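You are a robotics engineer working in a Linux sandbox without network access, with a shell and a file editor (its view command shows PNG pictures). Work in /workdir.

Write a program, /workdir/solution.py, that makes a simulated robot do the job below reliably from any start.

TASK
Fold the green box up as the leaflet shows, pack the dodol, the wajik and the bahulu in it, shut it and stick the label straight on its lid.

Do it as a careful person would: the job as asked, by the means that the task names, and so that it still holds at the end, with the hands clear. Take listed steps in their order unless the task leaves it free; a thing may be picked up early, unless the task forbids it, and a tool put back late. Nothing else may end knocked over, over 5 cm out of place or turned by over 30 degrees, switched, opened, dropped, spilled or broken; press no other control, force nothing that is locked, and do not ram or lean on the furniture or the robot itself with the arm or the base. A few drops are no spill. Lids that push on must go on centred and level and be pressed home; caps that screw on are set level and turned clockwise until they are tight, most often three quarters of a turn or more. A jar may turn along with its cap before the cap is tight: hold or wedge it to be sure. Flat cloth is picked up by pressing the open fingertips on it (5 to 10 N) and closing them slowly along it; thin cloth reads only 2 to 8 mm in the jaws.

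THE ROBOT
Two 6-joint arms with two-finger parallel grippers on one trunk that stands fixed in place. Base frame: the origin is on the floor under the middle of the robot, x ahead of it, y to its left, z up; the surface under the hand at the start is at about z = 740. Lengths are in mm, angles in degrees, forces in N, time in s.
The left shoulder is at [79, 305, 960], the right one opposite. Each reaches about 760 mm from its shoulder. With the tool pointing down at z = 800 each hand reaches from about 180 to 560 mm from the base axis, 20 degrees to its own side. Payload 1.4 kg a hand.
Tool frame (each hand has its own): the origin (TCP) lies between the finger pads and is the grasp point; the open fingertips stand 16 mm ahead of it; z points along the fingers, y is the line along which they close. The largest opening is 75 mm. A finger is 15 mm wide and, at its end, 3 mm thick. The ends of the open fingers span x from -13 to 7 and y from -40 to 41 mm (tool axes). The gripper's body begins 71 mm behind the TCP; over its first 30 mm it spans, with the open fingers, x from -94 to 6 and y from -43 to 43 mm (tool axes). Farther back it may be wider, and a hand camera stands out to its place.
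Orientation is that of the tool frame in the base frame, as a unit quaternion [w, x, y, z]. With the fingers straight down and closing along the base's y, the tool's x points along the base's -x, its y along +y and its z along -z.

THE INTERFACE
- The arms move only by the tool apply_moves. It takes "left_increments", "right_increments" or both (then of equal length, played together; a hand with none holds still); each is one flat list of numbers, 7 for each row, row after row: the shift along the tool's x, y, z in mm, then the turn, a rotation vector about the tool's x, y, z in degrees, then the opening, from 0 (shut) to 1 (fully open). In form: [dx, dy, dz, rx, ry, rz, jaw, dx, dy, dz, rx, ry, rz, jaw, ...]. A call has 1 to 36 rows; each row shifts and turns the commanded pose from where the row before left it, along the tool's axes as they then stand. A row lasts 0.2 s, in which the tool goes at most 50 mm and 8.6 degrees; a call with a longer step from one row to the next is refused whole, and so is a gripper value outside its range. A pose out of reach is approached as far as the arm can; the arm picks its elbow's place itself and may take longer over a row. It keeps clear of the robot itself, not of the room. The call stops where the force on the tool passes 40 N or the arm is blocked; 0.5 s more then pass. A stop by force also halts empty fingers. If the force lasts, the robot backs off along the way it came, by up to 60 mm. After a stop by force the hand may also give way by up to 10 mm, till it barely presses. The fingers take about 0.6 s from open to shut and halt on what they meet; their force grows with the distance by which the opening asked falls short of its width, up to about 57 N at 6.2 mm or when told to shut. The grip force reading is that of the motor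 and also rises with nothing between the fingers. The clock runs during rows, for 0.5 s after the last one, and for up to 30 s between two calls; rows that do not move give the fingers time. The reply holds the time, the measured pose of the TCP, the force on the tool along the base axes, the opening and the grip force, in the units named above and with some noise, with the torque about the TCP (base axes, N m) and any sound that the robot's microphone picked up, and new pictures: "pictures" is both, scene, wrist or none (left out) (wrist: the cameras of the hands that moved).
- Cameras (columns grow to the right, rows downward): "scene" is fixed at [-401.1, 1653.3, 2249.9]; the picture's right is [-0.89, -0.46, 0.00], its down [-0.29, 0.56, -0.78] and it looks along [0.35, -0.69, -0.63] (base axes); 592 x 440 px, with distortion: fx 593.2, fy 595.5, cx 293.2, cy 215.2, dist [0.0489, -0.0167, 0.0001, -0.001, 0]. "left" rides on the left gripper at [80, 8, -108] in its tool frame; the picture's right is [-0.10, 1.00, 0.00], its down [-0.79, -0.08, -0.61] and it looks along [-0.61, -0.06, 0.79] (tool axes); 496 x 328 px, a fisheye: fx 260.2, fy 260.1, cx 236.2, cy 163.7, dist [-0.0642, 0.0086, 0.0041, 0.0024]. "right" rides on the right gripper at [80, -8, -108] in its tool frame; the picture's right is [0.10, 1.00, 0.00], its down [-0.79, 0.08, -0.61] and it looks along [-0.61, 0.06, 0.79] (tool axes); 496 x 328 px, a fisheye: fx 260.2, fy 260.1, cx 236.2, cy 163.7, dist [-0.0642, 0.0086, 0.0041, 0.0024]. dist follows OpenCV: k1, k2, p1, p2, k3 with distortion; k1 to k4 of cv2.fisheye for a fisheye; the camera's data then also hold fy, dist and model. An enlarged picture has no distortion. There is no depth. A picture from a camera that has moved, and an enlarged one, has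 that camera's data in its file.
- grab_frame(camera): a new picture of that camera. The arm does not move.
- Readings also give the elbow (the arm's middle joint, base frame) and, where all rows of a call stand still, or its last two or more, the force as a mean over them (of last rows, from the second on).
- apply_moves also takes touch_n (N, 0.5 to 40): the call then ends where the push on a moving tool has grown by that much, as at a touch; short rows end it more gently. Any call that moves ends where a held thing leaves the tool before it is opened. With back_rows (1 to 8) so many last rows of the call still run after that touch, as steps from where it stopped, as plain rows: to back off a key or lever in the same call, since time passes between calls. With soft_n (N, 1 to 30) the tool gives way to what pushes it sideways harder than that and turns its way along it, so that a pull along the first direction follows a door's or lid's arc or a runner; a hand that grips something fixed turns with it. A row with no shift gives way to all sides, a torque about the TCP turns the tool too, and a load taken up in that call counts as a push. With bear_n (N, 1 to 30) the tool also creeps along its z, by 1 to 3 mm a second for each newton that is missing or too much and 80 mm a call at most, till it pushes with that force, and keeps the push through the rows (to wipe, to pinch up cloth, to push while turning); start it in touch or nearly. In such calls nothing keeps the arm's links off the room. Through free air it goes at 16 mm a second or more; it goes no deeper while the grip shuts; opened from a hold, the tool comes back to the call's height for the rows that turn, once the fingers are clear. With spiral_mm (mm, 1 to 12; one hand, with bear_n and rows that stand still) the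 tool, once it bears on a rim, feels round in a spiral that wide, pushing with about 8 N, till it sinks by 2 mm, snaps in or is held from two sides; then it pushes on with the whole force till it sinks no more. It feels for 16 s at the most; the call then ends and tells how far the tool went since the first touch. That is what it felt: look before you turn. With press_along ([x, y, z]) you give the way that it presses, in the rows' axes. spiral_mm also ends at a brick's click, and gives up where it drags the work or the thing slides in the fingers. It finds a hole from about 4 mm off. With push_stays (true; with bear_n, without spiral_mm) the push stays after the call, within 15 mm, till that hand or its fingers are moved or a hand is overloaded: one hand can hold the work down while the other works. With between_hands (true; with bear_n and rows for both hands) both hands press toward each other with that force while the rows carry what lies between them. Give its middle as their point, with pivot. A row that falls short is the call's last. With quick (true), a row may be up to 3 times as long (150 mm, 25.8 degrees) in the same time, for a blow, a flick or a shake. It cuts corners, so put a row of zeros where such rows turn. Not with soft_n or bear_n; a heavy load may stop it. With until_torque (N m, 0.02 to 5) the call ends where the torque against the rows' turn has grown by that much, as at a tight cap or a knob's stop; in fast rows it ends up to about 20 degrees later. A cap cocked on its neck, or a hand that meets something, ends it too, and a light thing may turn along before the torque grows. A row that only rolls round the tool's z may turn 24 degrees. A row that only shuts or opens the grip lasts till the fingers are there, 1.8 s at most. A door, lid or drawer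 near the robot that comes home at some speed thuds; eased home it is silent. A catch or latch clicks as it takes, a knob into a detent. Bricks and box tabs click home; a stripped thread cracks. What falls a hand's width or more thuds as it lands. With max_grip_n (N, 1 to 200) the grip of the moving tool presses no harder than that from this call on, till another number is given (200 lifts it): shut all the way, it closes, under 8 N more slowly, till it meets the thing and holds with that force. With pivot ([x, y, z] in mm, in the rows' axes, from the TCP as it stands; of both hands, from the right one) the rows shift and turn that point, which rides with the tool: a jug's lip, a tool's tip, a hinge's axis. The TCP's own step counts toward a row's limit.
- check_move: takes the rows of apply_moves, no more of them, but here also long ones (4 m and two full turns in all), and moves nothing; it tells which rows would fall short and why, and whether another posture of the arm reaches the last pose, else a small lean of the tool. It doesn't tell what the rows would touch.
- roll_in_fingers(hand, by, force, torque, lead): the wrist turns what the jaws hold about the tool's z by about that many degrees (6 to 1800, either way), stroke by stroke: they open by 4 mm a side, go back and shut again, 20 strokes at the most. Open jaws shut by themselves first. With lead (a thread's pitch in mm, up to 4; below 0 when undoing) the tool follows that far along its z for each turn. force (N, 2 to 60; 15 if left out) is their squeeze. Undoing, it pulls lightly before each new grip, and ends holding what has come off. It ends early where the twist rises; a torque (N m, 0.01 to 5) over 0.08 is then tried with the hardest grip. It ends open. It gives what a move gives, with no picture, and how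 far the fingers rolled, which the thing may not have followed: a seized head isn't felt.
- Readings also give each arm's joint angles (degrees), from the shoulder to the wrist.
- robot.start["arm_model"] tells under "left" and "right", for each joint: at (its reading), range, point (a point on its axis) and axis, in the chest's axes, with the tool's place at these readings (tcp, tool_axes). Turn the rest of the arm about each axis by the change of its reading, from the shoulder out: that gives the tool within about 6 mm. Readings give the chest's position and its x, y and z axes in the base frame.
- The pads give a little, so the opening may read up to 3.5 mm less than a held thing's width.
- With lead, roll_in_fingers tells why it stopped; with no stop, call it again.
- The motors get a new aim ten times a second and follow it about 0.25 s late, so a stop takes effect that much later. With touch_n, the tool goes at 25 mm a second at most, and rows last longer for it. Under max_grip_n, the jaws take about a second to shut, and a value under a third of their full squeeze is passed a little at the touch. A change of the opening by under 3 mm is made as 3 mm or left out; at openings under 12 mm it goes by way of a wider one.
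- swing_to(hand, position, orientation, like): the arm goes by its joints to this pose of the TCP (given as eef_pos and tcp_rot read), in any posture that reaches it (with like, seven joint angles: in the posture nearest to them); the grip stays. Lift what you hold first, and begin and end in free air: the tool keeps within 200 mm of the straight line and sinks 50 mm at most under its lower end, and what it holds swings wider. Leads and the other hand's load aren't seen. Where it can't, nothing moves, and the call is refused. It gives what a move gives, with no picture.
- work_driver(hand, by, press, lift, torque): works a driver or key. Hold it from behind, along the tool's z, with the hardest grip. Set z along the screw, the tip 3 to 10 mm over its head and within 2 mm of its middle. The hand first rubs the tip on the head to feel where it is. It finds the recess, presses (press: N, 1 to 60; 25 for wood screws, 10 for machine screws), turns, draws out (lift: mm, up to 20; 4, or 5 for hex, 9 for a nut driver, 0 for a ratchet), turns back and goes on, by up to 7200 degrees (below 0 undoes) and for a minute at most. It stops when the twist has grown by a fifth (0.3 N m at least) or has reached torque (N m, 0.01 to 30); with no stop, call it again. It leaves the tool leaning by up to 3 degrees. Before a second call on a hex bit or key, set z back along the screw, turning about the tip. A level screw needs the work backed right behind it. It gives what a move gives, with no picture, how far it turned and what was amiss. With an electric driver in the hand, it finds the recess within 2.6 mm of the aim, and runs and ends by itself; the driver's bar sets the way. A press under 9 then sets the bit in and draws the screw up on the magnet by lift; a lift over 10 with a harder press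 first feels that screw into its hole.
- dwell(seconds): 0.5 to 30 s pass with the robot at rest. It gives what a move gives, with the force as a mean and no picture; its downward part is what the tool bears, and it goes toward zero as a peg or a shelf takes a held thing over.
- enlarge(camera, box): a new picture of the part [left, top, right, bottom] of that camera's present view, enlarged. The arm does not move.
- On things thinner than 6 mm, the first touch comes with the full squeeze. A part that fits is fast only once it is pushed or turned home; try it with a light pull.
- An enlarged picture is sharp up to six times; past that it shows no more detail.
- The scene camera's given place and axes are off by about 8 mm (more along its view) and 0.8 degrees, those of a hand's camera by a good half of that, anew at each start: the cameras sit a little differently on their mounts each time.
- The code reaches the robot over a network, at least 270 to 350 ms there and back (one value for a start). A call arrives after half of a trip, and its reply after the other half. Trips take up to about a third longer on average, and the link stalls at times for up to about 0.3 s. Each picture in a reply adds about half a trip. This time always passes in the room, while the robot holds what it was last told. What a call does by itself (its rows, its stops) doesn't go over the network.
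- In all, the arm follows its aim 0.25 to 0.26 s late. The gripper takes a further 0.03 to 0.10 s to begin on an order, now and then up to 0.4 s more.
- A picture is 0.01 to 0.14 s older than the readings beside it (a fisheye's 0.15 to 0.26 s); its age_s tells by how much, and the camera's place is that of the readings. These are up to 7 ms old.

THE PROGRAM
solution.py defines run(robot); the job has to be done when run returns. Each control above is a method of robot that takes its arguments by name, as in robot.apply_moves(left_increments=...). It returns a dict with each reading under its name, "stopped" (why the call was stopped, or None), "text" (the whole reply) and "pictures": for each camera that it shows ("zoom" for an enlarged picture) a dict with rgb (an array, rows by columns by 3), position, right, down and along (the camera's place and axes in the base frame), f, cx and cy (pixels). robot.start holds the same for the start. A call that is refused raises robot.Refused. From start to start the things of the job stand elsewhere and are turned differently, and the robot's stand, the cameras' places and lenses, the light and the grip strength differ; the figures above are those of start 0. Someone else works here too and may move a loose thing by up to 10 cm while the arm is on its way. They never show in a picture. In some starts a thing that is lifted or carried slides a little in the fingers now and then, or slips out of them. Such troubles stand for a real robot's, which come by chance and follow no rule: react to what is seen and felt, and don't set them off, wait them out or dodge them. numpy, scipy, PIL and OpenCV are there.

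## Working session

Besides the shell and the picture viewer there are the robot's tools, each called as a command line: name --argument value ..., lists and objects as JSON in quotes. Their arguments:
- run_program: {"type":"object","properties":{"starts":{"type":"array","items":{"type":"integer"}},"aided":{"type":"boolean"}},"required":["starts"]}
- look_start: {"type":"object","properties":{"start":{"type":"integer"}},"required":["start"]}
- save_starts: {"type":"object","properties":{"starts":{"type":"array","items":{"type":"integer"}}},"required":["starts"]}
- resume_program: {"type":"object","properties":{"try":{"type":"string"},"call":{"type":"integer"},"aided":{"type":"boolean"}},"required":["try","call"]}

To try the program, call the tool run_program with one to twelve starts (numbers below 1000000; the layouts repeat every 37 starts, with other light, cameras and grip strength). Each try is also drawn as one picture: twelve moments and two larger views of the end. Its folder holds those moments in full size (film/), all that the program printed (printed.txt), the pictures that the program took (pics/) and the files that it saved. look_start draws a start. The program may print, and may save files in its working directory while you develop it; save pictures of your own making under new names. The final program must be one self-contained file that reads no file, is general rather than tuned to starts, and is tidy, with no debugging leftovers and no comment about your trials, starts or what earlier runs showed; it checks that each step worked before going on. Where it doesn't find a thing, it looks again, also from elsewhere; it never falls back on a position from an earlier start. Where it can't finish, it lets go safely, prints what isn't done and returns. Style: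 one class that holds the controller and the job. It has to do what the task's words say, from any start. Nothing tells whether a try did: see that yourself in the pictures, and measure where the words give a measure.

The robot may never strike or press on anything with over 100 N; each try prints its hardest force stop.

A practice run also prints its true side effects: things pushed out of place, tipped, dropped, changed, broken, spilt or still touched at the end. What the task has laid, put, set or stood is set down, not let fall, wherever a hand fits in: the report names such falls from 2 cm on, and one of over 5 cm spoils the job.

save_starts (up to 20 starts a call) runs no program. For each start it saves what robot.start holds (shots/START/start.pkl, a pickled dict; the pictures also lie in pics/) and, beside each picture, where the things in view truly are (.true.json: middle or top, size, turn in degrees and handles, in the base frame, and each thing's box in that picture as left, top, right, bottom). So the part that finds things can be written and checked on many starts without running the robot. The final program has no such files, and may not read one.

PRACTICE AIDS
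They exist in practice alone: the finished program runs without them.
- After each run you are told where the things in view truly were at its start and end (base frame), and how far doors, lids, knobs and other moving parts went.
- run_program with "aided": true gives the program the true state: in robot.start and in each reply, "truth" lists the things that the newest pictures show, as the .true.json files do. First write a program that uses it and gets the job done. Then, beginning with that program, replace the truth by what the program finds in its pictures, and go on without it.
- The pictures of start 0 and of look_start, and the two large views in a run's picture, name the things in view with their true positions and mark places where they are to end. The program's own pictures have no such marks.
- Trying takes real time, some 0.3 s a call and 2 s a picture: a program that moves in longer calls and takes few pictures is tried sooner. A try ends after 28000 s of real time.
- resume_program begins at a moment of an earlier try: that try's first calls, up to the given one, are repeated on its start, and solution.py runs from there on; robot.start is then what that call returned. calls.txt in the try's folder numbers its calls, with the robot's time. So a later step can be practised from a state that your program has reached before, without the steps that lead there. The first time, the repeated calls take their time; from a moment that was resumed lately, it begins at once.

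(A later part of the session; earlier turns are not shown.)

```bash
cd /workdir; cat src/20_vision.py
```

```text
    # ---------------------------------------------------------------- the box's shape

    def build_blank(self):
        """The panels, and points along their cut edges and creases."""
        table = dict(MIDDLE_PANELS)
        for h in HANDS:
            for name, (parent, crease, outline) in SIDE_PANELS.items():
                table[f"{h} {name}"] = (f"{h} {parent}" if parent in SIDE_PANELS else parent, -SIDE[h] * X, crease,
                                        (np.array(outline) * (-SIDE[h], 1))[::-SIDE[h]])
        floor = np.array([(-1, -1), (1, -1), (1, 1), (-1, 1)]) * (FLOOR_X, FLOOR_Y)
        self.panels = {"floor": SimpleNamespace(parent=None, outline=floor, line=["floor"])}
        for name, (parent, way, crease, outline) in table.items():
            self.panels[name] = SimpleNamespace(
                parent=parent, way=way, hinge=way * crease + Z * HALF_CARD, axis=np.cross(way, Z),
                outline=np.array(outline, float), line=self.panels[parent].line + [name])
        names = list(self.panels)
        lines = [("floor", "floor", (np.array(SLOT) * (sx, sy))[::sx * sy]) for sx in (1, -1) for sy in (1, -1)]
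        for name, panel in self.panels.items():
            hull = cv2.convexHull(panel.outline.astype(np.float32))[:, 0]
            panel.normals = unit(np.roll(hull, -1, 0) - hull) @ [[0, -1], [1, 0]]
            panel.limits = dot(panel.normals, hull)
            panel.length = norm(panel.outline[0] - panel.outline[-1])
            if panel.parent:
                lines += [(name, name, panel.outline[[-1, 0]]), (panel.parent, name, panel.outline[[0, -1]])]
            if panel.parent and name not in ("back", "lid"):
                lines.append((name, "floor", panel.outline))
        rows = []
        for name, crease, line in lines:
            points, ways = dotted(line, 5.0)
            for point, way in zip(points, ways):
                inside = [p for p in self.panels.values() if p.parent == name and crease == "floor"
                          and abs(point @ p.way[:2] - p.hinge @ p.way) < 2.5]
                if not inside or name == "floor":
                    rows.append((*point, way[1], -way[0], names.index(name), names.index(crease)))
        rows = np.array(rows)
        self.edges = SimpleNamespace(points=np.c_[rows[:, :2], np.full(len(rows), HALF_CARD)],
                                     normals=np.c_[rows[:, 2:4], np.zeros(len(rows))],
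                                     panel=rows[:, 4].astype(int), crease=rows[:, 5].astype(int))
        self.moved_by = np.array([[other in panel.line[1:] for other in names] for panel in self.panels.values()])

    def folded(self, angles=None):
        """Each panel's motion from the flat blank to its place at these crease angles."""
        angles = {**self.angles, **(angles or {})}
        poses = {"floor": np.eye(4)}
        for name, panel in list(self.panels.items())[1:]:
            poses[name] = poses[panel.parent] @ swing(panel.hinge, panel.axis, angles[name])
        return poses

    @property
    def box(self):
        return planar(*self.box_places[-1])

    def hidden(self, eye, points, poses, balls):
        """Which points (box frame) the box itself or an arm hides from the eye."""
        sights = points - eye
        length = norm(sights)
        out = np.zeros(len(points), bool)
        for panel, place in zip(self.panels.values(), poses):
            start, ways = carry(inv(place), eye), sights @ place[:3, :3]
            t = (HALF_CARD - start[2]) / np.where(abs(ways[:, 2]) < 1e-6, 1e-6, ways[:, 2])
            hits = start[:2] + ways[:, :2] * t[:, None]
            out |= (t > 0) & ((1 - t) * length > 1.5) & (hits @ panel.normals.T < panel.limits + 0.5).all(1)
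        centres, radii = balls[0] - eye, balls[1]
        far = norm(centres)
        along = (sights / length[:, None]) @ centres.T
        near = far ** 2 - along ** 2 < (radii + 1.5 + 0.02 * far) ** 2
        return out | (near & (along > 0) & (along < length[:, None] + radii) & (far > 40)).any(1)

    def edge_points(self, eye, angles):
        """The edges of the faces that are turned toward the eye, in the box frame."""
        poses = np.array(list(self.folded(angles).values()))
        e, own = self.edges, poses[self.edges.panel]
        middle = (own[:, :3, :3] @ e.points[..., None])[..., 0] + own[:, :3, 3]
        outward, up = (own[:, :3, :3] @ e.normals[..., None])[..., 0], own[:, :3, 2]
        facing = dot(unit(eye - middle), up)
        fold = np.array([{**self.angles, **angles}[name] for name in self.panels])[e.crease]
        side = np.sign(facing)
        mitre = np.clip(-side * np.tan(np.radians(fold) / 2), -2, 0.6)
        points = middle + HALF_CARD * (up * side[:, None] + outward * mitre[:, None])
        usable = (abs(facing) > 0.15) & ((e.crease == 0) | (fold > 25))
        return points, outward, up, usable, poses

    # ---------------------------------------------------------------- seeing the box

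    def shoot(self, h):
        """A new view of a hand's camera. The things that it shows are noted."""
        self.reply = {**self.reply, **self.robot.grab_frame(camera=h)}
        view = self.prepare(h, self.reply["pictures"][h])
        view.found = {} if self.arms[h].white is None else self.notice(view)
        return view

    def prepare(self, h, camera):
        """A picture with what the fitting needs: where the arms are in it, and the part that they leave free."""
        rgb = cv2.GaussianBlur(camera["rgb"].astype(np.float32), (0, 0), 0.6)
        view = SimpleNamespace(hand=h, camera=camera, rgb=rgb, green=rgb[..., 1] - rgb[..., 0], light=rgb.mean(2),
                               q=self.joints(h), free=np.ones(rgb.shape[:2], np.uint8))
        view.balls = carry(inv(self.eye(view)), np.vstack([self.true_balls(k, self.joints(k), self.width(k)) for k in HANDS]))
        for centre, radius, pixel in zip(view.balls, np.tile(self.radii, 2), project(camera, view.balls)):
            if norm(centre) > 40 and centre[2] > 0:
                size = camera["f"] * np.arcsin(min(0.99, (radius + 3) / norm(centre))) + 3
                cv2.circle(view.free, tuple(pixel.astype(int)), int(size), 0, -1)
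        return view

    def eye(self, view, learnt=None):
        """The true pose of the camera that took a view."""
        a = self.arms[view.hand]
        learnt = a.learnt if learnt is None else learnt
        return self.true_pose(a, view.q, learnt) @ a.mount @ motion(learnt[12:18])

    def find_edges(self, view, eye, angles, reach):
        """Looks across each visible edge of the model for the edge in the picture."""
        points, outward, up, usable, poses = self.edge_points(eye[:3, 3], angles)
        local = inv(eye)
        pixels = project(view.camera, carry(local, points))
        height, width = view.light.shape
        usable &= (abs(pixels - (width / 2, height / 2)) < (width / 2 - 4, height / 2 - 4)).all(1)
        usable &= unit(carry(local, points))[:, 2] > 0.55
        index = np.flatnonzero(usable)
        index = index[~self.hidden(eye[:3, 3], points[index], poses, (carry(eye, view.balls), np.tile(self.radii, 2)))]
        points, outward, pixels = points[index], outward[index], pixels[index]
        across = unit(project(view.camera, carry(local, points + np.cross(up[index], outward))) - pixels)[:, ::-1] * (1, -1)
        across *= np.sign(dot(project(view.camera, carry(local, points + outward)) - pixels, across))[:, None]
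        offsets = np.arange(-reach - 3.5, reach + 3.6, 0.5)
        line = pixels[:, None] + across[:, None] * offsets[:, None]
        green, light = sample(view.green, line), sample(view.light, line)
        inside, beyond = green[:, :-10], green[:, 10:]
        is_green = inside > 0.17 * light[:, :-10] + 3
        colour = (green[:, 3:-7] - green[:, 7:-3]) / np.maximum(inside, 8)
        shade = abs(light[:, 3:-7] - light[:, 7:-3]) / (light[:, :-10] + light[:, 10:] + 10) * 2
        on_green = (beyond > 0.17 * light[:, 10:] + 3) & (np.minimum(green[:, 7:-3], green[:, 8:-2]) > 0.15 * light[:, 7:-3])
        found, strength = peak(is_green * np.where(on_green, np.minimum(shade * 1.5, shade * 0.3 + 0.2), colour),
                               offsets[5:-5], reach)
        return SimpleNamespace(index=index, points=points, across=across, target=pixels + across * found[:, None],
                               off=found, strength=strength, poses=poses)

    def fit_box(self, view, eye, guess, spread, reaches):
        """Fits the camera's pose (box frame) and the creases to a view.

        spread: how far the box (shift, yaw) and the camera (turn, shift) may be off.
        """
        names, free = list(self.panels), self.unsure
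        columns = [names.index(name) for name in free]
        prior = np.r_[spread[0], spread[0], spread[1], [spread[2]] * 3, [spread[3]] * 3, list(free.values())] ** -2.0
        x, start = np.zeros(len(prior)), eye

        def state():
            return (inv(planar(*x[:3], 0)) @ start @ motion(x[3:9]),
                    {name: guess.get(name, self.angles[name]) + d for name, d in zip(free, x[9:])})

        for reach in reaches:
            eye, angles = state()
            e = self.find_edges(view, eye, angles, reach)
            good = e.strength > 0.14
            index, points, across, off = e.index[good], e.points[good], e.across[good], e.off[good]
            local = carry(inv(eye), points)
            slope = np.stack([dot(project(view.camera, local + d * 0.1) - project(view.camera, local), across) * 10
                              for d in np.eye(3)], -1)
            in_box = slope @ eye[:3, :3].T
            parts = [in_box[:, :2], np.radians(np.cross(points, in_box)[:, 2:]),
                     -np.radians(np.cross(local, slope)), -slope]
            for name, column in zip(free, columns):
                panel, place = self.panels[name], e.poses[column]
                parts.append((np.radians(np.cross(points - carry(place, panel.hinge), in_box) @ (place[:3, :3] @ panel.axis))
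                              * self.moved_by[self.edges.panel[index], column])[:, None])
            jacobian, change = np.hstack(parts), np.zeros(len(x))
            trust = np.clip(e.strength[good] / 0.5, 0.25, 1) ** 2 * np.where(self.edges.crease[index] > 0, 0.3, 1)
            for scale in (reach, reach / 2, reach / 3, reach / 4, reach / 4):
                weight = trust / (1 + ((off - jacobian @ change) / scale) ** 2) ** 2 / max(1, reach / 2) ** 2
                normal, pull = jacobian.T @ (jacobian * weight[:, None]), jacobian.T @ (weight * off)
                change = np.linalg.solve(normal + np.diag(prior), pull - prior * x)
            x = x + change
        eye, angles = state()
        normal, pull = normal[3:, 3:], pull[3:] - normal[3:] @ change
        creases = np.linalg.inv(normal[6:, 6:] + np.diag(prior[9:]))
        hit = np.zeros(len(e.index), bool)
        hit[good] = abs(off - jacobian @ change) < 1.3
        doubt = np.diag(np.linalg.inv(jacobian.T @ (jacobian * weight[:, None]) + np.diag(prior))) ** 0.5
        return SimpleNamespace(
            eye=eye, angles=angles, moved=x[:3], doubt=dict(zip(free, doubt[9:])), place_doubt=doubt[:3],
            hits=hit.sum(), share=hit.mean() if len(hit) else 0.0, score=hit.sum() - 0.7 * (~hit).sum(), edges=e, hit=hit,
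            seen={name: hit[(self.edges.panel[e.index] == k) & (self.edges.crease[e.index] == 0)] for k, name in enumerate(names)},
            normal=normal[:6, :6] - normal[:6, 6:] @ creases @ normal[6:, :6],
            pull=pull[:6] - normal[:6, 6:] @ creases @ (pull[6:] - prior[9:] * x[9:]))

    def scan(self, view, fit, name):
        """Tries a crease at all its angles, and fits the box anew with the best one."""
        def score(angle):
            e = self.find_edges(view, fit.eye, {**fit.angles, name: angle}, 3)
            return (1.7 * (e.strength > 0.14) * np.exp(-(e.off / 2.2) ** 2) - 0.7).sum()

        best = max(range(-75 if name == "lid" else -45, 115, 3), key=score)
        new = self.fit_box(view, fit.eye, {**fit.angles, name: best}, (3, 1, 0.5, 2), (4, 3, 2, 2))
        return new if new.score > fit.score + 8 and new.seen[name].sum() > max(9, 0.6 * len(new.seen[name])) else fit

    # ---------------------------------------------------------------- learning the arms

    def fit_mount(self, view):
        """Finds how the camera sits on the open hand, from the fingers' outline."""
        h = view.hand
        a = self.arms[h]
        points, ways = (np.vstack(v) * (1, SIDE[h], 1) for v in zip(*(dotted(np.array(line, float), 2.5)
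                                                                     for line in GRIPPER_OUTLINE)))
        image = view.rgb[..., 1]
        dark = np.median(image[-38:-13, 170:330])
        x, prior = np.zeros(6), ARM_SPREAD[12:18] ** -2.0

        def pixels(x, ahead=0.0):
            return project(view.camera, carry(inv(a.mount @ motion(x)), points + ways * ahead))

        for reach in (24, 18, 12, 8, 4, 2, 2):
            here = pixels(x)
            across = unit(pixels(x, 0.2) - here)[:, ::-1] * (SIDE[h], -SIDE[h])
            offsets = np.arange(-reach - 4, reach + 4.1, 0.5)
            line = sample(image, here[:, None] + across[:, None] * offsets[:, None])
            off, strength = peak((line[:, 8:-4] - line[:, 4:-8]) * (line[:, :-12] < dark * 1.6)
                                 * (line[:, 12:] > 1.35 * line[:, :-12]), offsets[6:-6], reach)
            jacobian = np.stack([dot(pixels(x + d * 0.01) - here, across) * 100 for d in np.eye(6)], -1)
            change = np.zeros(6)
            for scale in (reach, reach / 2, reach / 4, reach / 4):
                weight = (strength > 12) / (1 + ((off - jacobian @ change) / scale) ** 2) ** 2 / max(1, reach / 2) ** 2
                normal = jacobian.T @ (jacobian * weight[:, None]) + np.diag(prior)
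                change = np.linalg.solve(normal, jacobian.T @ (weight * off) - prior * x)
            x = x + change
        if (weight > 0.5).mean() < 0.55:
            return False
        a.mean[12:18] = a.learnt[12:18] = x
        a.weight[12:18, 12:18] = np.linalg.inv(np.linalg.inv(normal) + np.diag([0.05] * 3 + [0.3] * 3) ** 2)
        return True

    def look_errors(self, looks):
        """How far the model is off at some looks of one hand, its slopes, and the unknowns that these belong to."""
        h, size = looks[0].hand, len(ARM_MEAN)
        many = SimpleNamespace(hand=h, **{k: np.array([getattr(look, k) for look in looks])
                                          for k in ("q", "eye", "place")})
        places = np.array(self.box_places)[many.place]

        def error(d):
            return six(inv(planar(*(places + d[size:]).T) @ many.eye) @ self.eye(many, self.arms[h].learnt + d[:size]))

        off = error(np.zeros(size + 3))
        slopes = np.stack([(error(d * 0.01) - off) * 100 for d in np.eye(size + 3)], -1)
        return off, slopes, [np.r_[np.arange(size) + HANDS.index(h) * size, 2 * size + 3 * k + np.arange(3)]
                             for k in many.place]

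    def remember(self, view, fit):
        """Keeps what a fit tells about the camera's pose over the box, and learns from it."""
        soften = np.linalg.inv(np.eye(6) + fit.normal * LOOK_NOISE ** 2)
        look = SimpleNamespace(hand=view.hand, q=view.q, eye=fit.eye, place=len(self.box_places) - 1,
                               normal=soften @ fit.normal, pull=soften @ fit.pull)
        if self.looks and not self.touched:
            off, slope, index = (v[0] for v in self.look_errors([look]))
            noise = np.linalg.inv(look.normal + 1e-4 * np.eye(6))
            off = off - noise @ look.pull
            self.touched = off @ np.linalg.solve(slope @ self.doubt[np.ix_(index, index)] @ slope.T + noise, off) > 60
        if self.touched:
            place = self.eye(view) @ inv(fit.eye)
            self.box_places.append(np.r_[place[:2, 3], heading(place)])
            look.place, self.touched = look.place + 1, False
        self.looks.append(look)
        self.adjust()

    def adjust(self, rounds=2):
        """Finds the arms' errors and the box's places that agree best with all the looks."""
        size = len(ARM_MEAN)
        for _ in range(rounds):
            normal = np.diag(np.r_[np.zeros(2 * size), np.full(3 * len(self.box_places), 1e-3)])
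            pull = np.zeros(len(normal))
            for i, (h, a) in enumerate(self.arms.items()):
                own = np.arange(size) + i * size
                normal[np.ix_(own, own)] += a.weight
                pull[own] -= a.weight @ (a.learnt - a.mean)
                looks = [look for look in self.looks if look.hand == h]
                for look, off, slope, index in zip(looks, *self.look_errors(looks)) if looks else ():
                    force = look.pull - look.normal @ off
                    look.misfit = force @ np.linalg.solve(look.normal + 1e-3 * np.eye(6), force)
                    trust = 1 / (1 + look.misfit / 40) if len(looks) > 4 else 1
                    normal[np.ix_(index, index)] += trust * slope.T @ look.normal @ slope
                    pull[index] += trust * slope.T @ force
            change = np.linalg.solve(normal, pull)
            for i, a in enumerate(self.arms.values()):
                a.learnt = a.learnt + change[i * size:(i + 1) * size]
            self.box_places = list(self.box_places + change[2 * size:].reshape(-1, 3))
        self.doubt = np.linalg.inv(normal)
        for a in self.arms.values():
            a.goal = self.true_pose(a, a.q, a.learnt)

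    def look(self, h, view=None, guesses=({},)):
        """Looks at the box and updates its place and its creases. Returns the fit if the box was seen."""
        view, fits = view or self.shoot(h), []
        known = sum(look.hand == h for look in self.looks) > 4
        fine, wide = (6, 4, 3, 2, 2), (20, 16, 12, 8, 5, 3, 2, 2)

        def starts():
            if known:
                yield self.box, (3, 1, 0.5, 2), fine if len(guesses) == 1 else wide[2:]
            if self.box_places:
                yield self.box, (15, 4, 0.7, 3) if known else (20, 5, 4, 20), wide
            if not any(fit.share > 0.6 for fit in fits):
                for place in self.spot_box(view):
                    yield place, (20, 6, 0.7, 3) if known else (25, 6, 4, 20), wide

        for place, spread, reaches in starts():
            fits += [self.fit_box(view, inv(place) @ self.eye(view), guess, spread, reaches) for guess in guesses]
            if self.box_places and max(fit.share for fit in fits) > 0.7:
                break
        fit = max(fits, key=lambda fit: fit.score, default=None)
        for name, doubt in self.unsure.items() if fit and known else ():
            if doubt > 2 and "top" not in name and fit.seen[name].sum() < 0.5 * len(fit.seen[name]) - 2:
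                fit = self.scan(view, fit, name)
        if fit is None or fit.hits < 50 or fit.share < 0.45:
            return None
        for name, doubt in fit.doubt.items():
            self.angles[name], self.unsure[name] = fit.angles[name], min(self.unsure[name], max(1.5 * doubt, 1.0))
        self.remember(view, fit)
        return fit

    def vantages(self, h, target, far=(190, 290), count=500, tilt=32, high=0.27):
        """Free poses in which a hand's camera looks down on a point, and how far the arm has to go for each."""
        a = self.arms[h]
        turns = (spin(self.random.uniform(-tilt, tilt, (count, 3)) * (1, 1, 0), 1.0)
                 @ spin(Z, self.random.uniform(-180, 180, count)) @ spin(Y, 180))
        goals = placed(turns, target, carry(a.mount, unit((0, -high, 1)) * self.random.uniform(*far, (count, 1))))
        q, spare = self.motor_angles(h, goals)
        goals, q = goals[spare > 5], q[spare > 5]
        body = self.body(h, q, OPEN)
        good = np.minimum(self.room(body), self.gap(body[:, 1], self.box_slabs())) > 14
        good &= goals[:, 2, 3] > TABLE + 45
        return goals[good], norm((q[good] - a.q) * (2, 2, 1.5, 1, 1, 0.7))

    def in_sight(self, h, goal, points, poses):
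        """Which points (box frame) the camera of an open hand would see from a pose."""
        eye = inv(self.box) @ goal @ self.arms[h].mount
        local = carry(inv(eye), points)
        seen = (abs(project(self.robot.start["pictures"][h], local) - (248, 150)) < (230, 140)).all(1) & (local[:, 2] > 0)
        hand = self.hand_balls(h, inv(self.box) @ goal, OPEN), self.radii[:len(self.hand)]
        seen[seen] = ~self.hidden(eye[:3, 3], points[seen], poses, hand)
        return seen

    def insight(self, h, goal, names):
        """How well a hand's camera would see, from a pose, the worst of some creases and the box as a whole."""
        eye = inv(self.box) @ goal @ self.arms[h].mount
        points, outward, up, usable, poses = self.edge_points(eye[:3, 3], {})
        usable[usable] = self.in_sight(h, goal, points[usable], poses)
        ways = points - eye[:3, 3]
        across = unit(np.cross(np.cross(up, outward), ways)) / norm(ways)[:, None]
        seen = [usable.sum() / 130]
        for name in names:
            k, panel = list(self.panels).index(name), self.panels[name]
            moves = np.cross(poses[k, :3, :3] @ panel.axis, points - carry(poses[k], panel.hinge))
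            seen.append(norm(dot(moves, across) * usable * self.moved_by[self.edges.panel, k]) / 0.6)
        return min(*seen, 1.2)

    def inspect(self, h, after, disturbed=()):
        """Finds out how the creases stand that a step should have brought to these angles."""
        after = {name: angle for name, angle in after.items() if name in self.panels}
        before = {name: self.angles[name] for name in after}
        guesses = [{name: before[name] + (after[name] - before[name]) * t for name in after} for t in (1, 0, 0.55, 1.25)]
        self.angles.update(after)
        self.unsure.update({name: max(self.unsure[name], 2.5) for name in self.unsure if abs(self.angles[name]) > 8})
        names = [name for name in after if "top" not in name]
        self.unsure.update({**dict.fromkeys(disturbed, 7.0), **dict.fromkeys(after, 3.0), **dict.fromkeys(names, 12.0)})
        middle = np.mean([carry(self.folded()[name], [*self.panels[name].outline.mean(0), 0]) for name in ["floor", *names]], 0)
        for attempt in range(6):
            hand = h if attempt % 3 < 2 else OTHER[h]
            if attempt or self.insight(hand, self.arms[hand].goal, names) < 0.7:
                goals, far = self.vantages(hand, carry(self.box, middle))
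                near = np.argsort(far + (far < 35 * bool(attempt)) * 500)[:30]
                if not len(near):
                    continue
                best = max(near, key=lambda k: self.insight(hand, goals[k], names) - far[k] / 400 + self.random.uniform(0, 0.1))
                with suppress(Snag):
                    self.reach(hand, goals[best], OPEN)
            fit = self.look(hand, guesses=guesses if after else ({},))
            if fit and all(fit.doubt[name] < 4 + 5 * ("inner" in name) and fit.seen[name].sum() >= 0.4 * len(fit.seen[name]) for name in names):
                return True
            self.unsure.update(dict.fromkeys(names, 12.0))
        return False

    def calibrate(self, h, count):
        """Looks at the flat blank from postures that differ widely. Returns the views."""
        a, n, views = self.arms[h], 3000, []
        tips = np.c_[self.random.uniform(220, 470, n), self.box[1, 3] + self.random.uniform(-240, 240, n),
                     TABLE + self.random.uniform(95, 190, n)]
        goals = pose(spin(np.c_[self.random.uniform(-42, 42, (n, 2)), np.zeros(n)], 1.0)
                     @ spin(Z, self.random.uniform(-180, 180, n)) @ spin(Y, 180.0), tips)
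        q, spare = self.motor_angles(h, goals)
        goals, q = goals[spare > 8], q[spare > 8]
        local = carry(inv(goals @ a.mount) @ self.box, self.edges.points[::6])
        pixels = project(self.robot.start["pictures"][h], local)
        good = (((pixels > 10) & (pixels < (485, 230))).all(-1) & (local[..., 2] > 0)).mean(-1) > 0.55
        body = self.body(h, q[good], OPEN)
        good[good] = np.minimum(self.room(body), self.apart(body, self.stance(OTHER[h]))) > 25
        goals, q = goals[good], q[good] * (2, 2, 1.5, 1, 1, 0.5)
        chosen = [norm(q - q.mean(0)).argmax()]
        while len(chosen) < min(count, len(q)):
            chosen.append(norm(q[:, None] - q[chosen]).min(1).argmax())
        while chosen:
            nearest = min(chosen, key=lambda k: norm(q[k] - a.q * (2, 2, 1.5, 1, 1, 0.5)))
            chosen.remove(nearest)
            with suppress(Snag):
                self.travel(h, goals[nearest], OPEN)
                views.append(self.shoot(h))
                self.look(h, views[-1])
        return views

    def spot_box(self, view):
        """Poses at which the box, as it is folded, covers the green of a view."""
        red, green, blue = np.moveaxis(view.rgb, -1, 0)
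        evidence = np.where((green > 1.25 * red + 4) & (green > 1.08 * blue + 3), 1.0, -1.0) * view.free
        grid = np.stack(choices(np.arange(-225, 230, 25.0), np.arange(-105, 280, 25.0), [HALF_CARD]), -1)
        points = np.vstack([carry(fold, grid[(grid[:, :2] @ panel.normals.T < panel.limits).all(1)])
                            for panel, fold in zip(self.panels.values(), self.folded().values())])
        known = len(self.looks) > 8
        middle, spread = (self.box_places[-1], np.array([130, 130, 35])) if known else ((380, 0, 0), np.array([250, 330, 180]))
        places = middle + spread * self.random.uniform(-1, 1, (3000 if known else 9000, 3))
        for size in (24, 16, 10, 6, 4):
            local = carry(inv(self.eye(view)) @ planar(*places.T), points)
            pixels = project(view.camera, local).astype(np.float32)
            scores = (cv2.remap(evidence, pixels[..., 0], pixels[..., 1], cv2.INTER_NEAREST) * (local[..., 2] > 0)).sum(1)
            best = []
            while len(best) < 4 and scores.max() > 15:
                best.append(places[scores.argmax()])
                scores[norm(wrap((places - best[-1]) * (0.25, 0.25, 1))) < 18] = 0
            if not best:
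                return []
            places = np.vstack([best, np.repeat(best, 250, 0) + self.random.normal(0, size, (250 * len(best), 3)) * (1, 1, 0.4)])
        return [planar(*place) for place in best]
```

```bash
cd /workdir; cat src/30_plan.py
```

```text
    # ---------------------------------------------------------------- choosing how to do a step

    def step(self, title, run, costs, touch=(), held=False, **phases):
        """A step in the box frame. Its waypoints hold one pose for each of its variants."""
        last = dict(force=np.zeros(3), at=np.zeros(3), angles={})
        for way in sum(phases.values(), []):
            way.update({k: v for k, v in last.items() if way.get(k) is None})
            last = {k: way[k] for k in ("goal", "jaw", "force", "at", "angles")}
        ways = sum(phases.values(), [])
        ways = ways[:1] + [b for a, b in zip(ways, ways[1:]) if b["goal"] is not a["goal"] or b["jaw"] != a["jaw"]]
        s = SimpleNamespace(title=title, run=run, phases=phases, touch=touch, held=held, holders=None, variety=2 + 4 * held,
                            after={}, disturbs=(), needs=(), spots=None, hold=HOLD, held_from=0,
                            goals=np.stack([way["goal"] for way in ways], 1),
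                            slabs=[self.slabs(way["angles"]) for way in ways],
                            jaws=np.tile([float(way["jaw"]) for way in ways], (len(costs), 1)),
                            forces=np.array([way["force"] for way in ways], float),
                            at=np.stack([np.broadcast_to(way["at"], (len(costs), 3)) for way in ways], 1))
        s.gaps = {h: np.min([self.gap(self.hand_balls(h, s.goals[:, k], s.jaws[:, k]), slabs, touch)
                             for k, slabs in enumerate(s.slabs)], 0) for h in HANDS}
        s.costs = {h: costs - np.minimum(s.gaps[h], 8) for h in HANDS}
        return s

    def holders(self, step):
        """The ways in which fingertips, shut or spread, can press the box to the table while a step is done."""
        if step.holders is None:
            spots = [(x, y, 2 * HALF_CARD) for x in (-135, -115, -80, -45, -15, 15, 45, 80, 115, 135) for y in (-40, -18, 18, 40)]
            spots += [(-SIDE[h] * 95, y, WALL + 2 * HALF_CARD) for h in HANDS for y in (-14, 6)
                      if self.flap_angle(h + " inner") > 165 and h + " outer" not in step.touch]
            spots = step.spots or spots
            grips = [(0, tilt, jaw) for tilt in (0, 14, -14, 27, -27) for jaw in (45, 70)] + [(0, 0, 0)]
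            grips += [(tilt * sin(way), tilt * cos(way), 0) for tilt in (14, 28) for way in range(0, 360, 45)]
            spot, roll, grip = choices(range(len(spots)), range(0, 360, 30), range(len(grips)))
            places, tilts, jaws = np.array(spots)[spot], np.array(grips)[grip] * (1, 1, 0), np.array(grips)[grip, 2]
            at = np.c_[-6.3 * np.sign(tilts[:, 1].round()), 2.7 * np.sign(tilts[:, 0].round()), 0 * jaws]
            goals, on_top = placed(spin(Z, roll) @ spin(Y, 180) @ spin(tilts, -1.0), places, at), places[:, 2] > WALL
            span = abs(goals[:, :2, 1]) * jaws[:, None] / 2
            left, right = (86 if any(h + " outer" in slabs for slabs in step.slabs) else 155 for h in HANDS)
            good = np.where(on_top, span[:, 0] < 1, ((places[:, :2] - span > (-left, -47)) & (places[:, :2] + span < (right, 47))).all(1))
            gaps = np.where(jaws == 0 if step.spots else good, 99.0, 0)
            slabs = {(name, slab[0].round().tobytes()): slab for s in step.slabs[::2] for name, slab in s.items()}
            for key in list(slabs)[::-1]:
                k = np.flatnonzero(gaps > 2)
                balls = self.hand_balls("left", shift(Z * 12 * on_top[k, None]) @ goals[k], jaws[k])
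                gaps[k] = np.minimum(gaps[k], self.gap(balls, {key: slabs[key]}))
            good = gaps > 2
            costs = norm(tilts) / 5 * (1 + 2 * on_top) + 4 * on_top + abs(places[:, 1]) / 14 - np.minimum(gaps, 8)
            step.holders = SimpleNamespace(
                variety=8, touch=(), goals=np.stack([shift(0, 0, 35) @ goals, goals], 1)[good],
                slabs=[step.slabs[0], slabs], jaws=np.c_[jaws, jaws][good], forces=np.array([0 * Z, -step.hold * Z]),
                at=np.stack([at, at], 1)[good], gaps=dict.fromkeys(HANDS, gaps[good]), costs=dict.fromkeys(HANDS, costs[good]))
        return step.holders

    def variants(self, step, h, place, margin, count, bias=None):
        """Some of the variants of a step that a hand can do with the box at a place, the best first."""
        index = np.flatnonzero(step.gaps[h] > 0)
        for keys in ([0], [len(step.forces) // 2, -1], slice(None)):
            if not len(index):
                return []
            q, spare = self.motor_angles(h, place @ step.goals[index][:, keys])
            good = (spare.min(1) > 2 + margin / 2) & (abs(np.diff(q, axis=1)).max((1, 2), initial=0) < 200)
            index, q, spare = index[good], q[good], spare[good].min(1)
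        costs = step.costs[h][index] - np.minimum(spare, 10)
        ranks = costs + self.random.uniform(0, step.variety, len(costs))
        if bias is not None:
            ranks += bias[index]
        order, found = np.argsort(ranks), []
        for part in np.split(order, range(count, len(order), count))[:4]:
            if len(found) >= count / 2 or not len(part):
                break
            push = self.torques(self.arms[h], q[part], step.forces @ place[:3, :3].T, step.at[index[part]])
            body = self.body(h, q[part], step.jaws[index[part]], push)
            room = self.room(body, step.touch).min(1)
            arm = carry(inv(place), body[:, :, 1, len(self.hand):])
            for k, slabs in enumerate(step.slabs):
                for frame, low, high in slabs.values():
                    room = np.minimum(room, box_distance(carry(inv(frame), arm[:, k]), low, high).min(1) - 42)
            found += [SimpleNamespace(step=step, hand=h, index=index[v], body=body[i], holder=None,
                                      cost=costs[v] - min(room[i], 15)) for i, v in enumerate(part) if room[i] > margin]
        return sorted(found, key=lambda job: job.cost)

    def arrange(self, step, place, margin=0):
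        """The best way to do a step with the box at a place, or None. One of the steps that it needs must be possible too."""
        jobs = []
        for h in HANDS:
            found = self.variants(step, h, place, margin, 12)[:12]
            if found and step.held:
                spots = self.holders(step).goals[:, 1]
                twists = np.array([abs(np.cross(step.goals[job.index, :, :3, 3] - spots[:, None, :3, 3], step.forces)[..., 2]).max(1)
                                   for job in found])
                twists = np.maximum(twists - 4 * step.holders.jaws[:, 0], 0)
                twists = twists / 25 + 199 * (twists > TWIST)
                middle = np.mean([job.body[:, 1, len(self.fingers):len(self.hand)] for job in found], (0, 1, 2))
                away = np.minimum(norm(carry(place @ spots, (-30, 0, -130)) - middle), 260)
                holders = [holder for bias in (twists.min(0) - away / 8, -away / 4)
                           for holder in self.variants(step.holders, OTHER[h], place, margin, 24, bias)[:24]]
                if not holders:
                    continue
                bodies = np.array([holder.body[1] for holder in holders])[:, None]
                for job, twist in zip(found, twists):
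                    gaps = self.apart(job.body[step.held_from::3], bodies).min(1)
                    costs = (np.array([holder.cost + twist[holder.index] for holder in holders])
                             - np.minimum(gaps, 15) + 199 * (gaps < margin))
                    job.holder, job.cost = holders[costs.argmin()], job.cost + costs.min()
                found = [job for job in found if job.cost < 110 and self.apart(job.body[step.held_from:, None], job.holder.body).min() > margin]
            jobs += found
        if jobs and step.needs and not any(self.arrange(later, place, margin + 3) for later in step.needs):
            return None
        return min(jobs, key=lambda job: job.cost, default=None)

    def prospects(self, step, places):
        """For many places of the box, the reach that the arms have to spare for a step at best."""
        best = np.full(len(places), -99.0)
        for h in HANDS:
            index = self.random.permutation(np.flatnonzero(step.gaps[h] > 0))[:30]
            k, v = choices(range(len(places)), index)
            spare, count = np.full(len(k), 99.0), len(step.forces)
            for key in (count * 2 // 3, 0, count // 2, count - 1):
                if len(k):
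                    goals = places[k] @ step.goals[v, key]
                    trunk = box_distance(carry(goals, self.hand[-8:, :3]), *PLATE).min(-1) - 45
                    spare = np.min([spare, self.motor_angles(h, goals)[1], trunk], 0)
                    k, v, spare = k[spare > 4], v[spare > 4], spare[spare > 4]
            np.maximum.at(best, k, spare)
        return np.minimum(best, np.max([self.prospects(later, places) for later in step.needs], 0)) if step.needs else best

    # ---------------------------------------------------------------- doing a step

    def begin(self, job):
        """Brings a hand to its step, with a last look at the box from where it is done."""
        h, planned, angles = job.hand, self.box, dict(self.angles)
        self.reach(h, planned @ job.step.goals[job.index, 0], job.step.jaws[job.index, 0], job.body)
        view = self.shoot(h)
        fit = self.look(h, view=view)
        job.place = self.eye(view) @ inv(fit.eye) if fit else self.box
        if (norm(carry(job.place, self.edges.points) - carry(planned, self.edges.points)).max() > 25
                or any(abs(self.angles[name] - angles[name]) > 10 for name in job.step.after)):
            raise Snag("the box is not as it was")
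        self.touched, job.slip, job.holding = True, np.eye(4), False

    def hold(self, job):
        """Presses the box to the table with the other hand."""
        holder = job.holder
        above, goal = self.box @ holder.step.goals[holder.index]
        self.travel(holder.hand, above, holder.step.jaws[holder.index, 0])
        self.move({holder.hand: [shift(0, 0, 7) @ goal, to(goal, force=-3 * Z, at=holder.step.at[holder.index, 1], rows=2),
                                 to(force=-job.step.hold * Z, rows=2)]}, 15)
        job.holding = True

    def play(self, job, phase, **options):
        """Does one phase of a step. The holder pushes back, and a pinching hand keeps the box from turning about it."""
        ways = [dict(way, goal=job.place @ way["goal"][job.index] @ job.slip, force=job.place[:3, :3] @ way["force"],
                     at=np.broadcast_to(way["at"], (len(way["goal"]), 3))[job.index]) for way in job.step.phases[phase]]
        plans = {job.hand: ways}
        if job.holding:
            spot = self.arms[job.holder.hand].goal[:3, 3]
            for way in ways if "pinch" in job.step.phases else ():
                way["twist"] = 0.75 * np.cross(spot - way["goal"][:3, 3], way["force"])[2]
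            plans[job.holder.hand] = [to(force=-job.step.hold * Z - row[1][:3] * (0.5, 0.5, 0))
                                      for row in self.expand(job.hand, ways, 14)]
        self.move(plans, 14, **options)

    def bend(self, job):
        """Plays the phases that bend creases, holding where told, and lets go."""
        for phase, seconds in job.step.holds.items():
            self.play(job, phase)
            if seconds:
                self.settle(job.hand, within=2.5)
                self.wait(seconds)
        self.play(job, "leave")
        self.end(job)

    def end(self, job):
        if job.holding:
            h = job.holder.hand
            self.move({h: [to(force=0 * Z, rows=2), shift(0, 0, 40) @ self.arms[h].goal]})

    def recover(self, snag):
        """Lets go after a step that went wrong and draws both hands back."""
        print("trying again:", snag)
        for h in HANDS:
            a = self.arms[h]
            if a.load:
                continue
            self.move({h: to(force=0 * Z, jaw=max(self.width(h), 30), rows=3)}, max_grip_n=200)
            self.resync(h)
            if a.goal[2, 3] < TABLE + 130:
                ways = [a.goal @ shift(0, 0, -50), shift(0, 0, 45) @ a.goal @ shift(0, 0, -30), shift(0, 0, 60) @ a.goal]
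                spare = self.motor_angles(h, np.array(ways))[1]
                if spare.max() > 0:
                    self.move({h: ways[np.argmax(spare > 0)]}, 12)
        self.touched = True

    # ---------------------------------------------------------------- moving the box

    def box_room(self, places):
        """What the box has to spare from each thing about it and from the table's edge, at these places."""
        poses = np.array(list(self.folded().values()))[self.edges.panel]
        points = (poses[:, :3, :3] @ self.edges.points[..., None])[..., 0] + poses[:, :3, 3]
        points = points[np.unique((points / 24).round(), axis=0, return_index=True)[1]]
        points = points[norm(np.maximum(abs(points[:, :2] - (0, 40)) - (70, 60), 0)) > 0].astype(np.float32)
        gaps = [box_distance(carry((inv(frame) @ places).astype(np.float32), points), *np.float32([low, high])).min(-1) - 12
                for frame, low, high in (*self.obstacles.values(), (np.eye(4), *PLATE))]
        floor = carry(places, np.c_[self.panels["floor"].outline, np.zeros(4)])
        weight = carry(places, points.mean(0))[..., 0]
        return np.stack([*gaps, floor[..., 0].min(-1) - self.table_edge - 5, weight - self.table_edge - 80], -1)

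    def slide_map(self):
        """A grid of places for the box, how far it has to slide to each, and each one's predecessor on the way."""
        middle = np.array([0, 50 * cos(min(self.angles["back"], 90)), 0])
        x, y, yaw = *carry(self.box, middle)[:2], heading(self.box)
        axes = (x + 20 * np.arange(-((x - 200) // 20), 1 + max(540 - x, 0) // 20),
                y + 20 * np.arange(-(max(y + 180, 0) // 20), 1 + max(180 - y, 0) // 20), yaw + 8.0 * np.arange(-16, 17))
        grid = np.stack(choices(*axes), -1)
        places, start = planar(*grid.T) @ shift(-middle), norm(grid - (x, y, yaw)).argmin()
        room = np.vstack([self.box_room(part) for part in np.array_split(places, 12)])
        free = np.flatnonzero((room >= np.minimum(room[start] - 2, 0)).all(1))
        room = room[free].min(1)
        i, j = cKDTree(grid[free] / (20, 20, 8)).query_pairs(1.8, output_type="ndarray").T
        lengths = norm((grid[free[i]] - grid[free[j]]) * (1, 1, 2)) * (1 + np.clip(12 - room[i], 0, 30) / 12)
        far, before = dijkstra(coo_matrix((lengths, (i, j)), (len(free),) * 2), False, np.searchsorted(free, start), True)
        return places[free], far + 3 * np.clip(15 - room, 0, 30), before

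    def slide_job(self, grips, way):
        """The best of some grips with which a hand can take the box along a way, or along most of it."""
        jobs = []
        for job in grips:
            h, grip = job.hand, job.step.goals[job.index, -2]
            q, spare = self.motor_angles(h, np.stack([way, shift(0, 0, 55) @ way]) @ grip)
            body = self.body(h, q[0], 40)
            jumps = abs(np.diff(q[0], axis=0, prepend=q[0, :1])).max(1)
            count = np.cumprod((spare.min(0) > 3) & (jumps < 100) & (self.room(body) > 0)).sum()
            if count > 1:
                jobs.append(SimpleNamespace(**{**vars(job), "body": np.concatenate([job.body, body[:count]]), "way": way[:count]}))
                if count == len(way):
                    break
        return max(jobs, key=lambda job: len(job.way), default=None)

    def shift_for(self, steps):
        """A job that slides the box to where some of these steps can be done, or toward such a place."""
        grips = sorted((job for step in self.handles() for h in HANDS for job in self.variants(step, h, self.box, 0, 30)),
                       key=lambda job: job.cost)
        if not grips:
            return None
        places, far, before = self.slide_map()
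        some = np.flatnonzero(np.isfinite(far) & (before >= 0))
        some = some[np.argsort(self.random.exponential(1, len(some)) * (far[some] + 100) ** 2)[:260]]
        if not len(some):
            return None
        spare = np.array([self.prospects(step, places[some]) for step in steps])
        aims = np.array([next(iter(step.after), step.title) for step in steps])
        worth = sum(np.where(spare[aims == aim].max(0) > 4, 120 + 4 * np.minimum(spare[aims == aim].max(0), 20), 0) for aim in set(aims))
        jobs, tries = [], 0
        for k in np.argsort(far[some] - worth):
            hopeful = [step for step, margin in zip(steps, spare[:, k]) if margin > 4]
            tries += len(hopeful)
            if any(self.arrange(step, places[some[k]], 5) for step in hopeful):
                path = [some[k]]
                while before[path[0]] >= 0:
                    path.insert(0, before[path[0]])
                job = self.slide_job(grips, places[path])
                if job and len(job.way) == len(path):
                    return job
                jobs += [(len(path) - 1.3 * len(job.way), job)] if job else []
            if len(jobs) > 5 or tries > 150:
                break
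        return min(jobs, key=lambda pair: pair[0])[1] if jobs else None

    def slide(self, job):
        self.begin(job)
        self.pinch(job)
        grip = job.step.phases["pinch"][-1]["goal"][job.index] @ job.slip
        self.move({job.hand: [to(place @ grip, force=-1.5 * Z) for place in job.way[1:]] + [to(rows=2)]}, 16)
        job.place = job.way[-1]
        self.box_places.append(np.r_[job.place[:2, 3], heading(job.place)])
        self.adjust()
        self.play(job, "leave")
```

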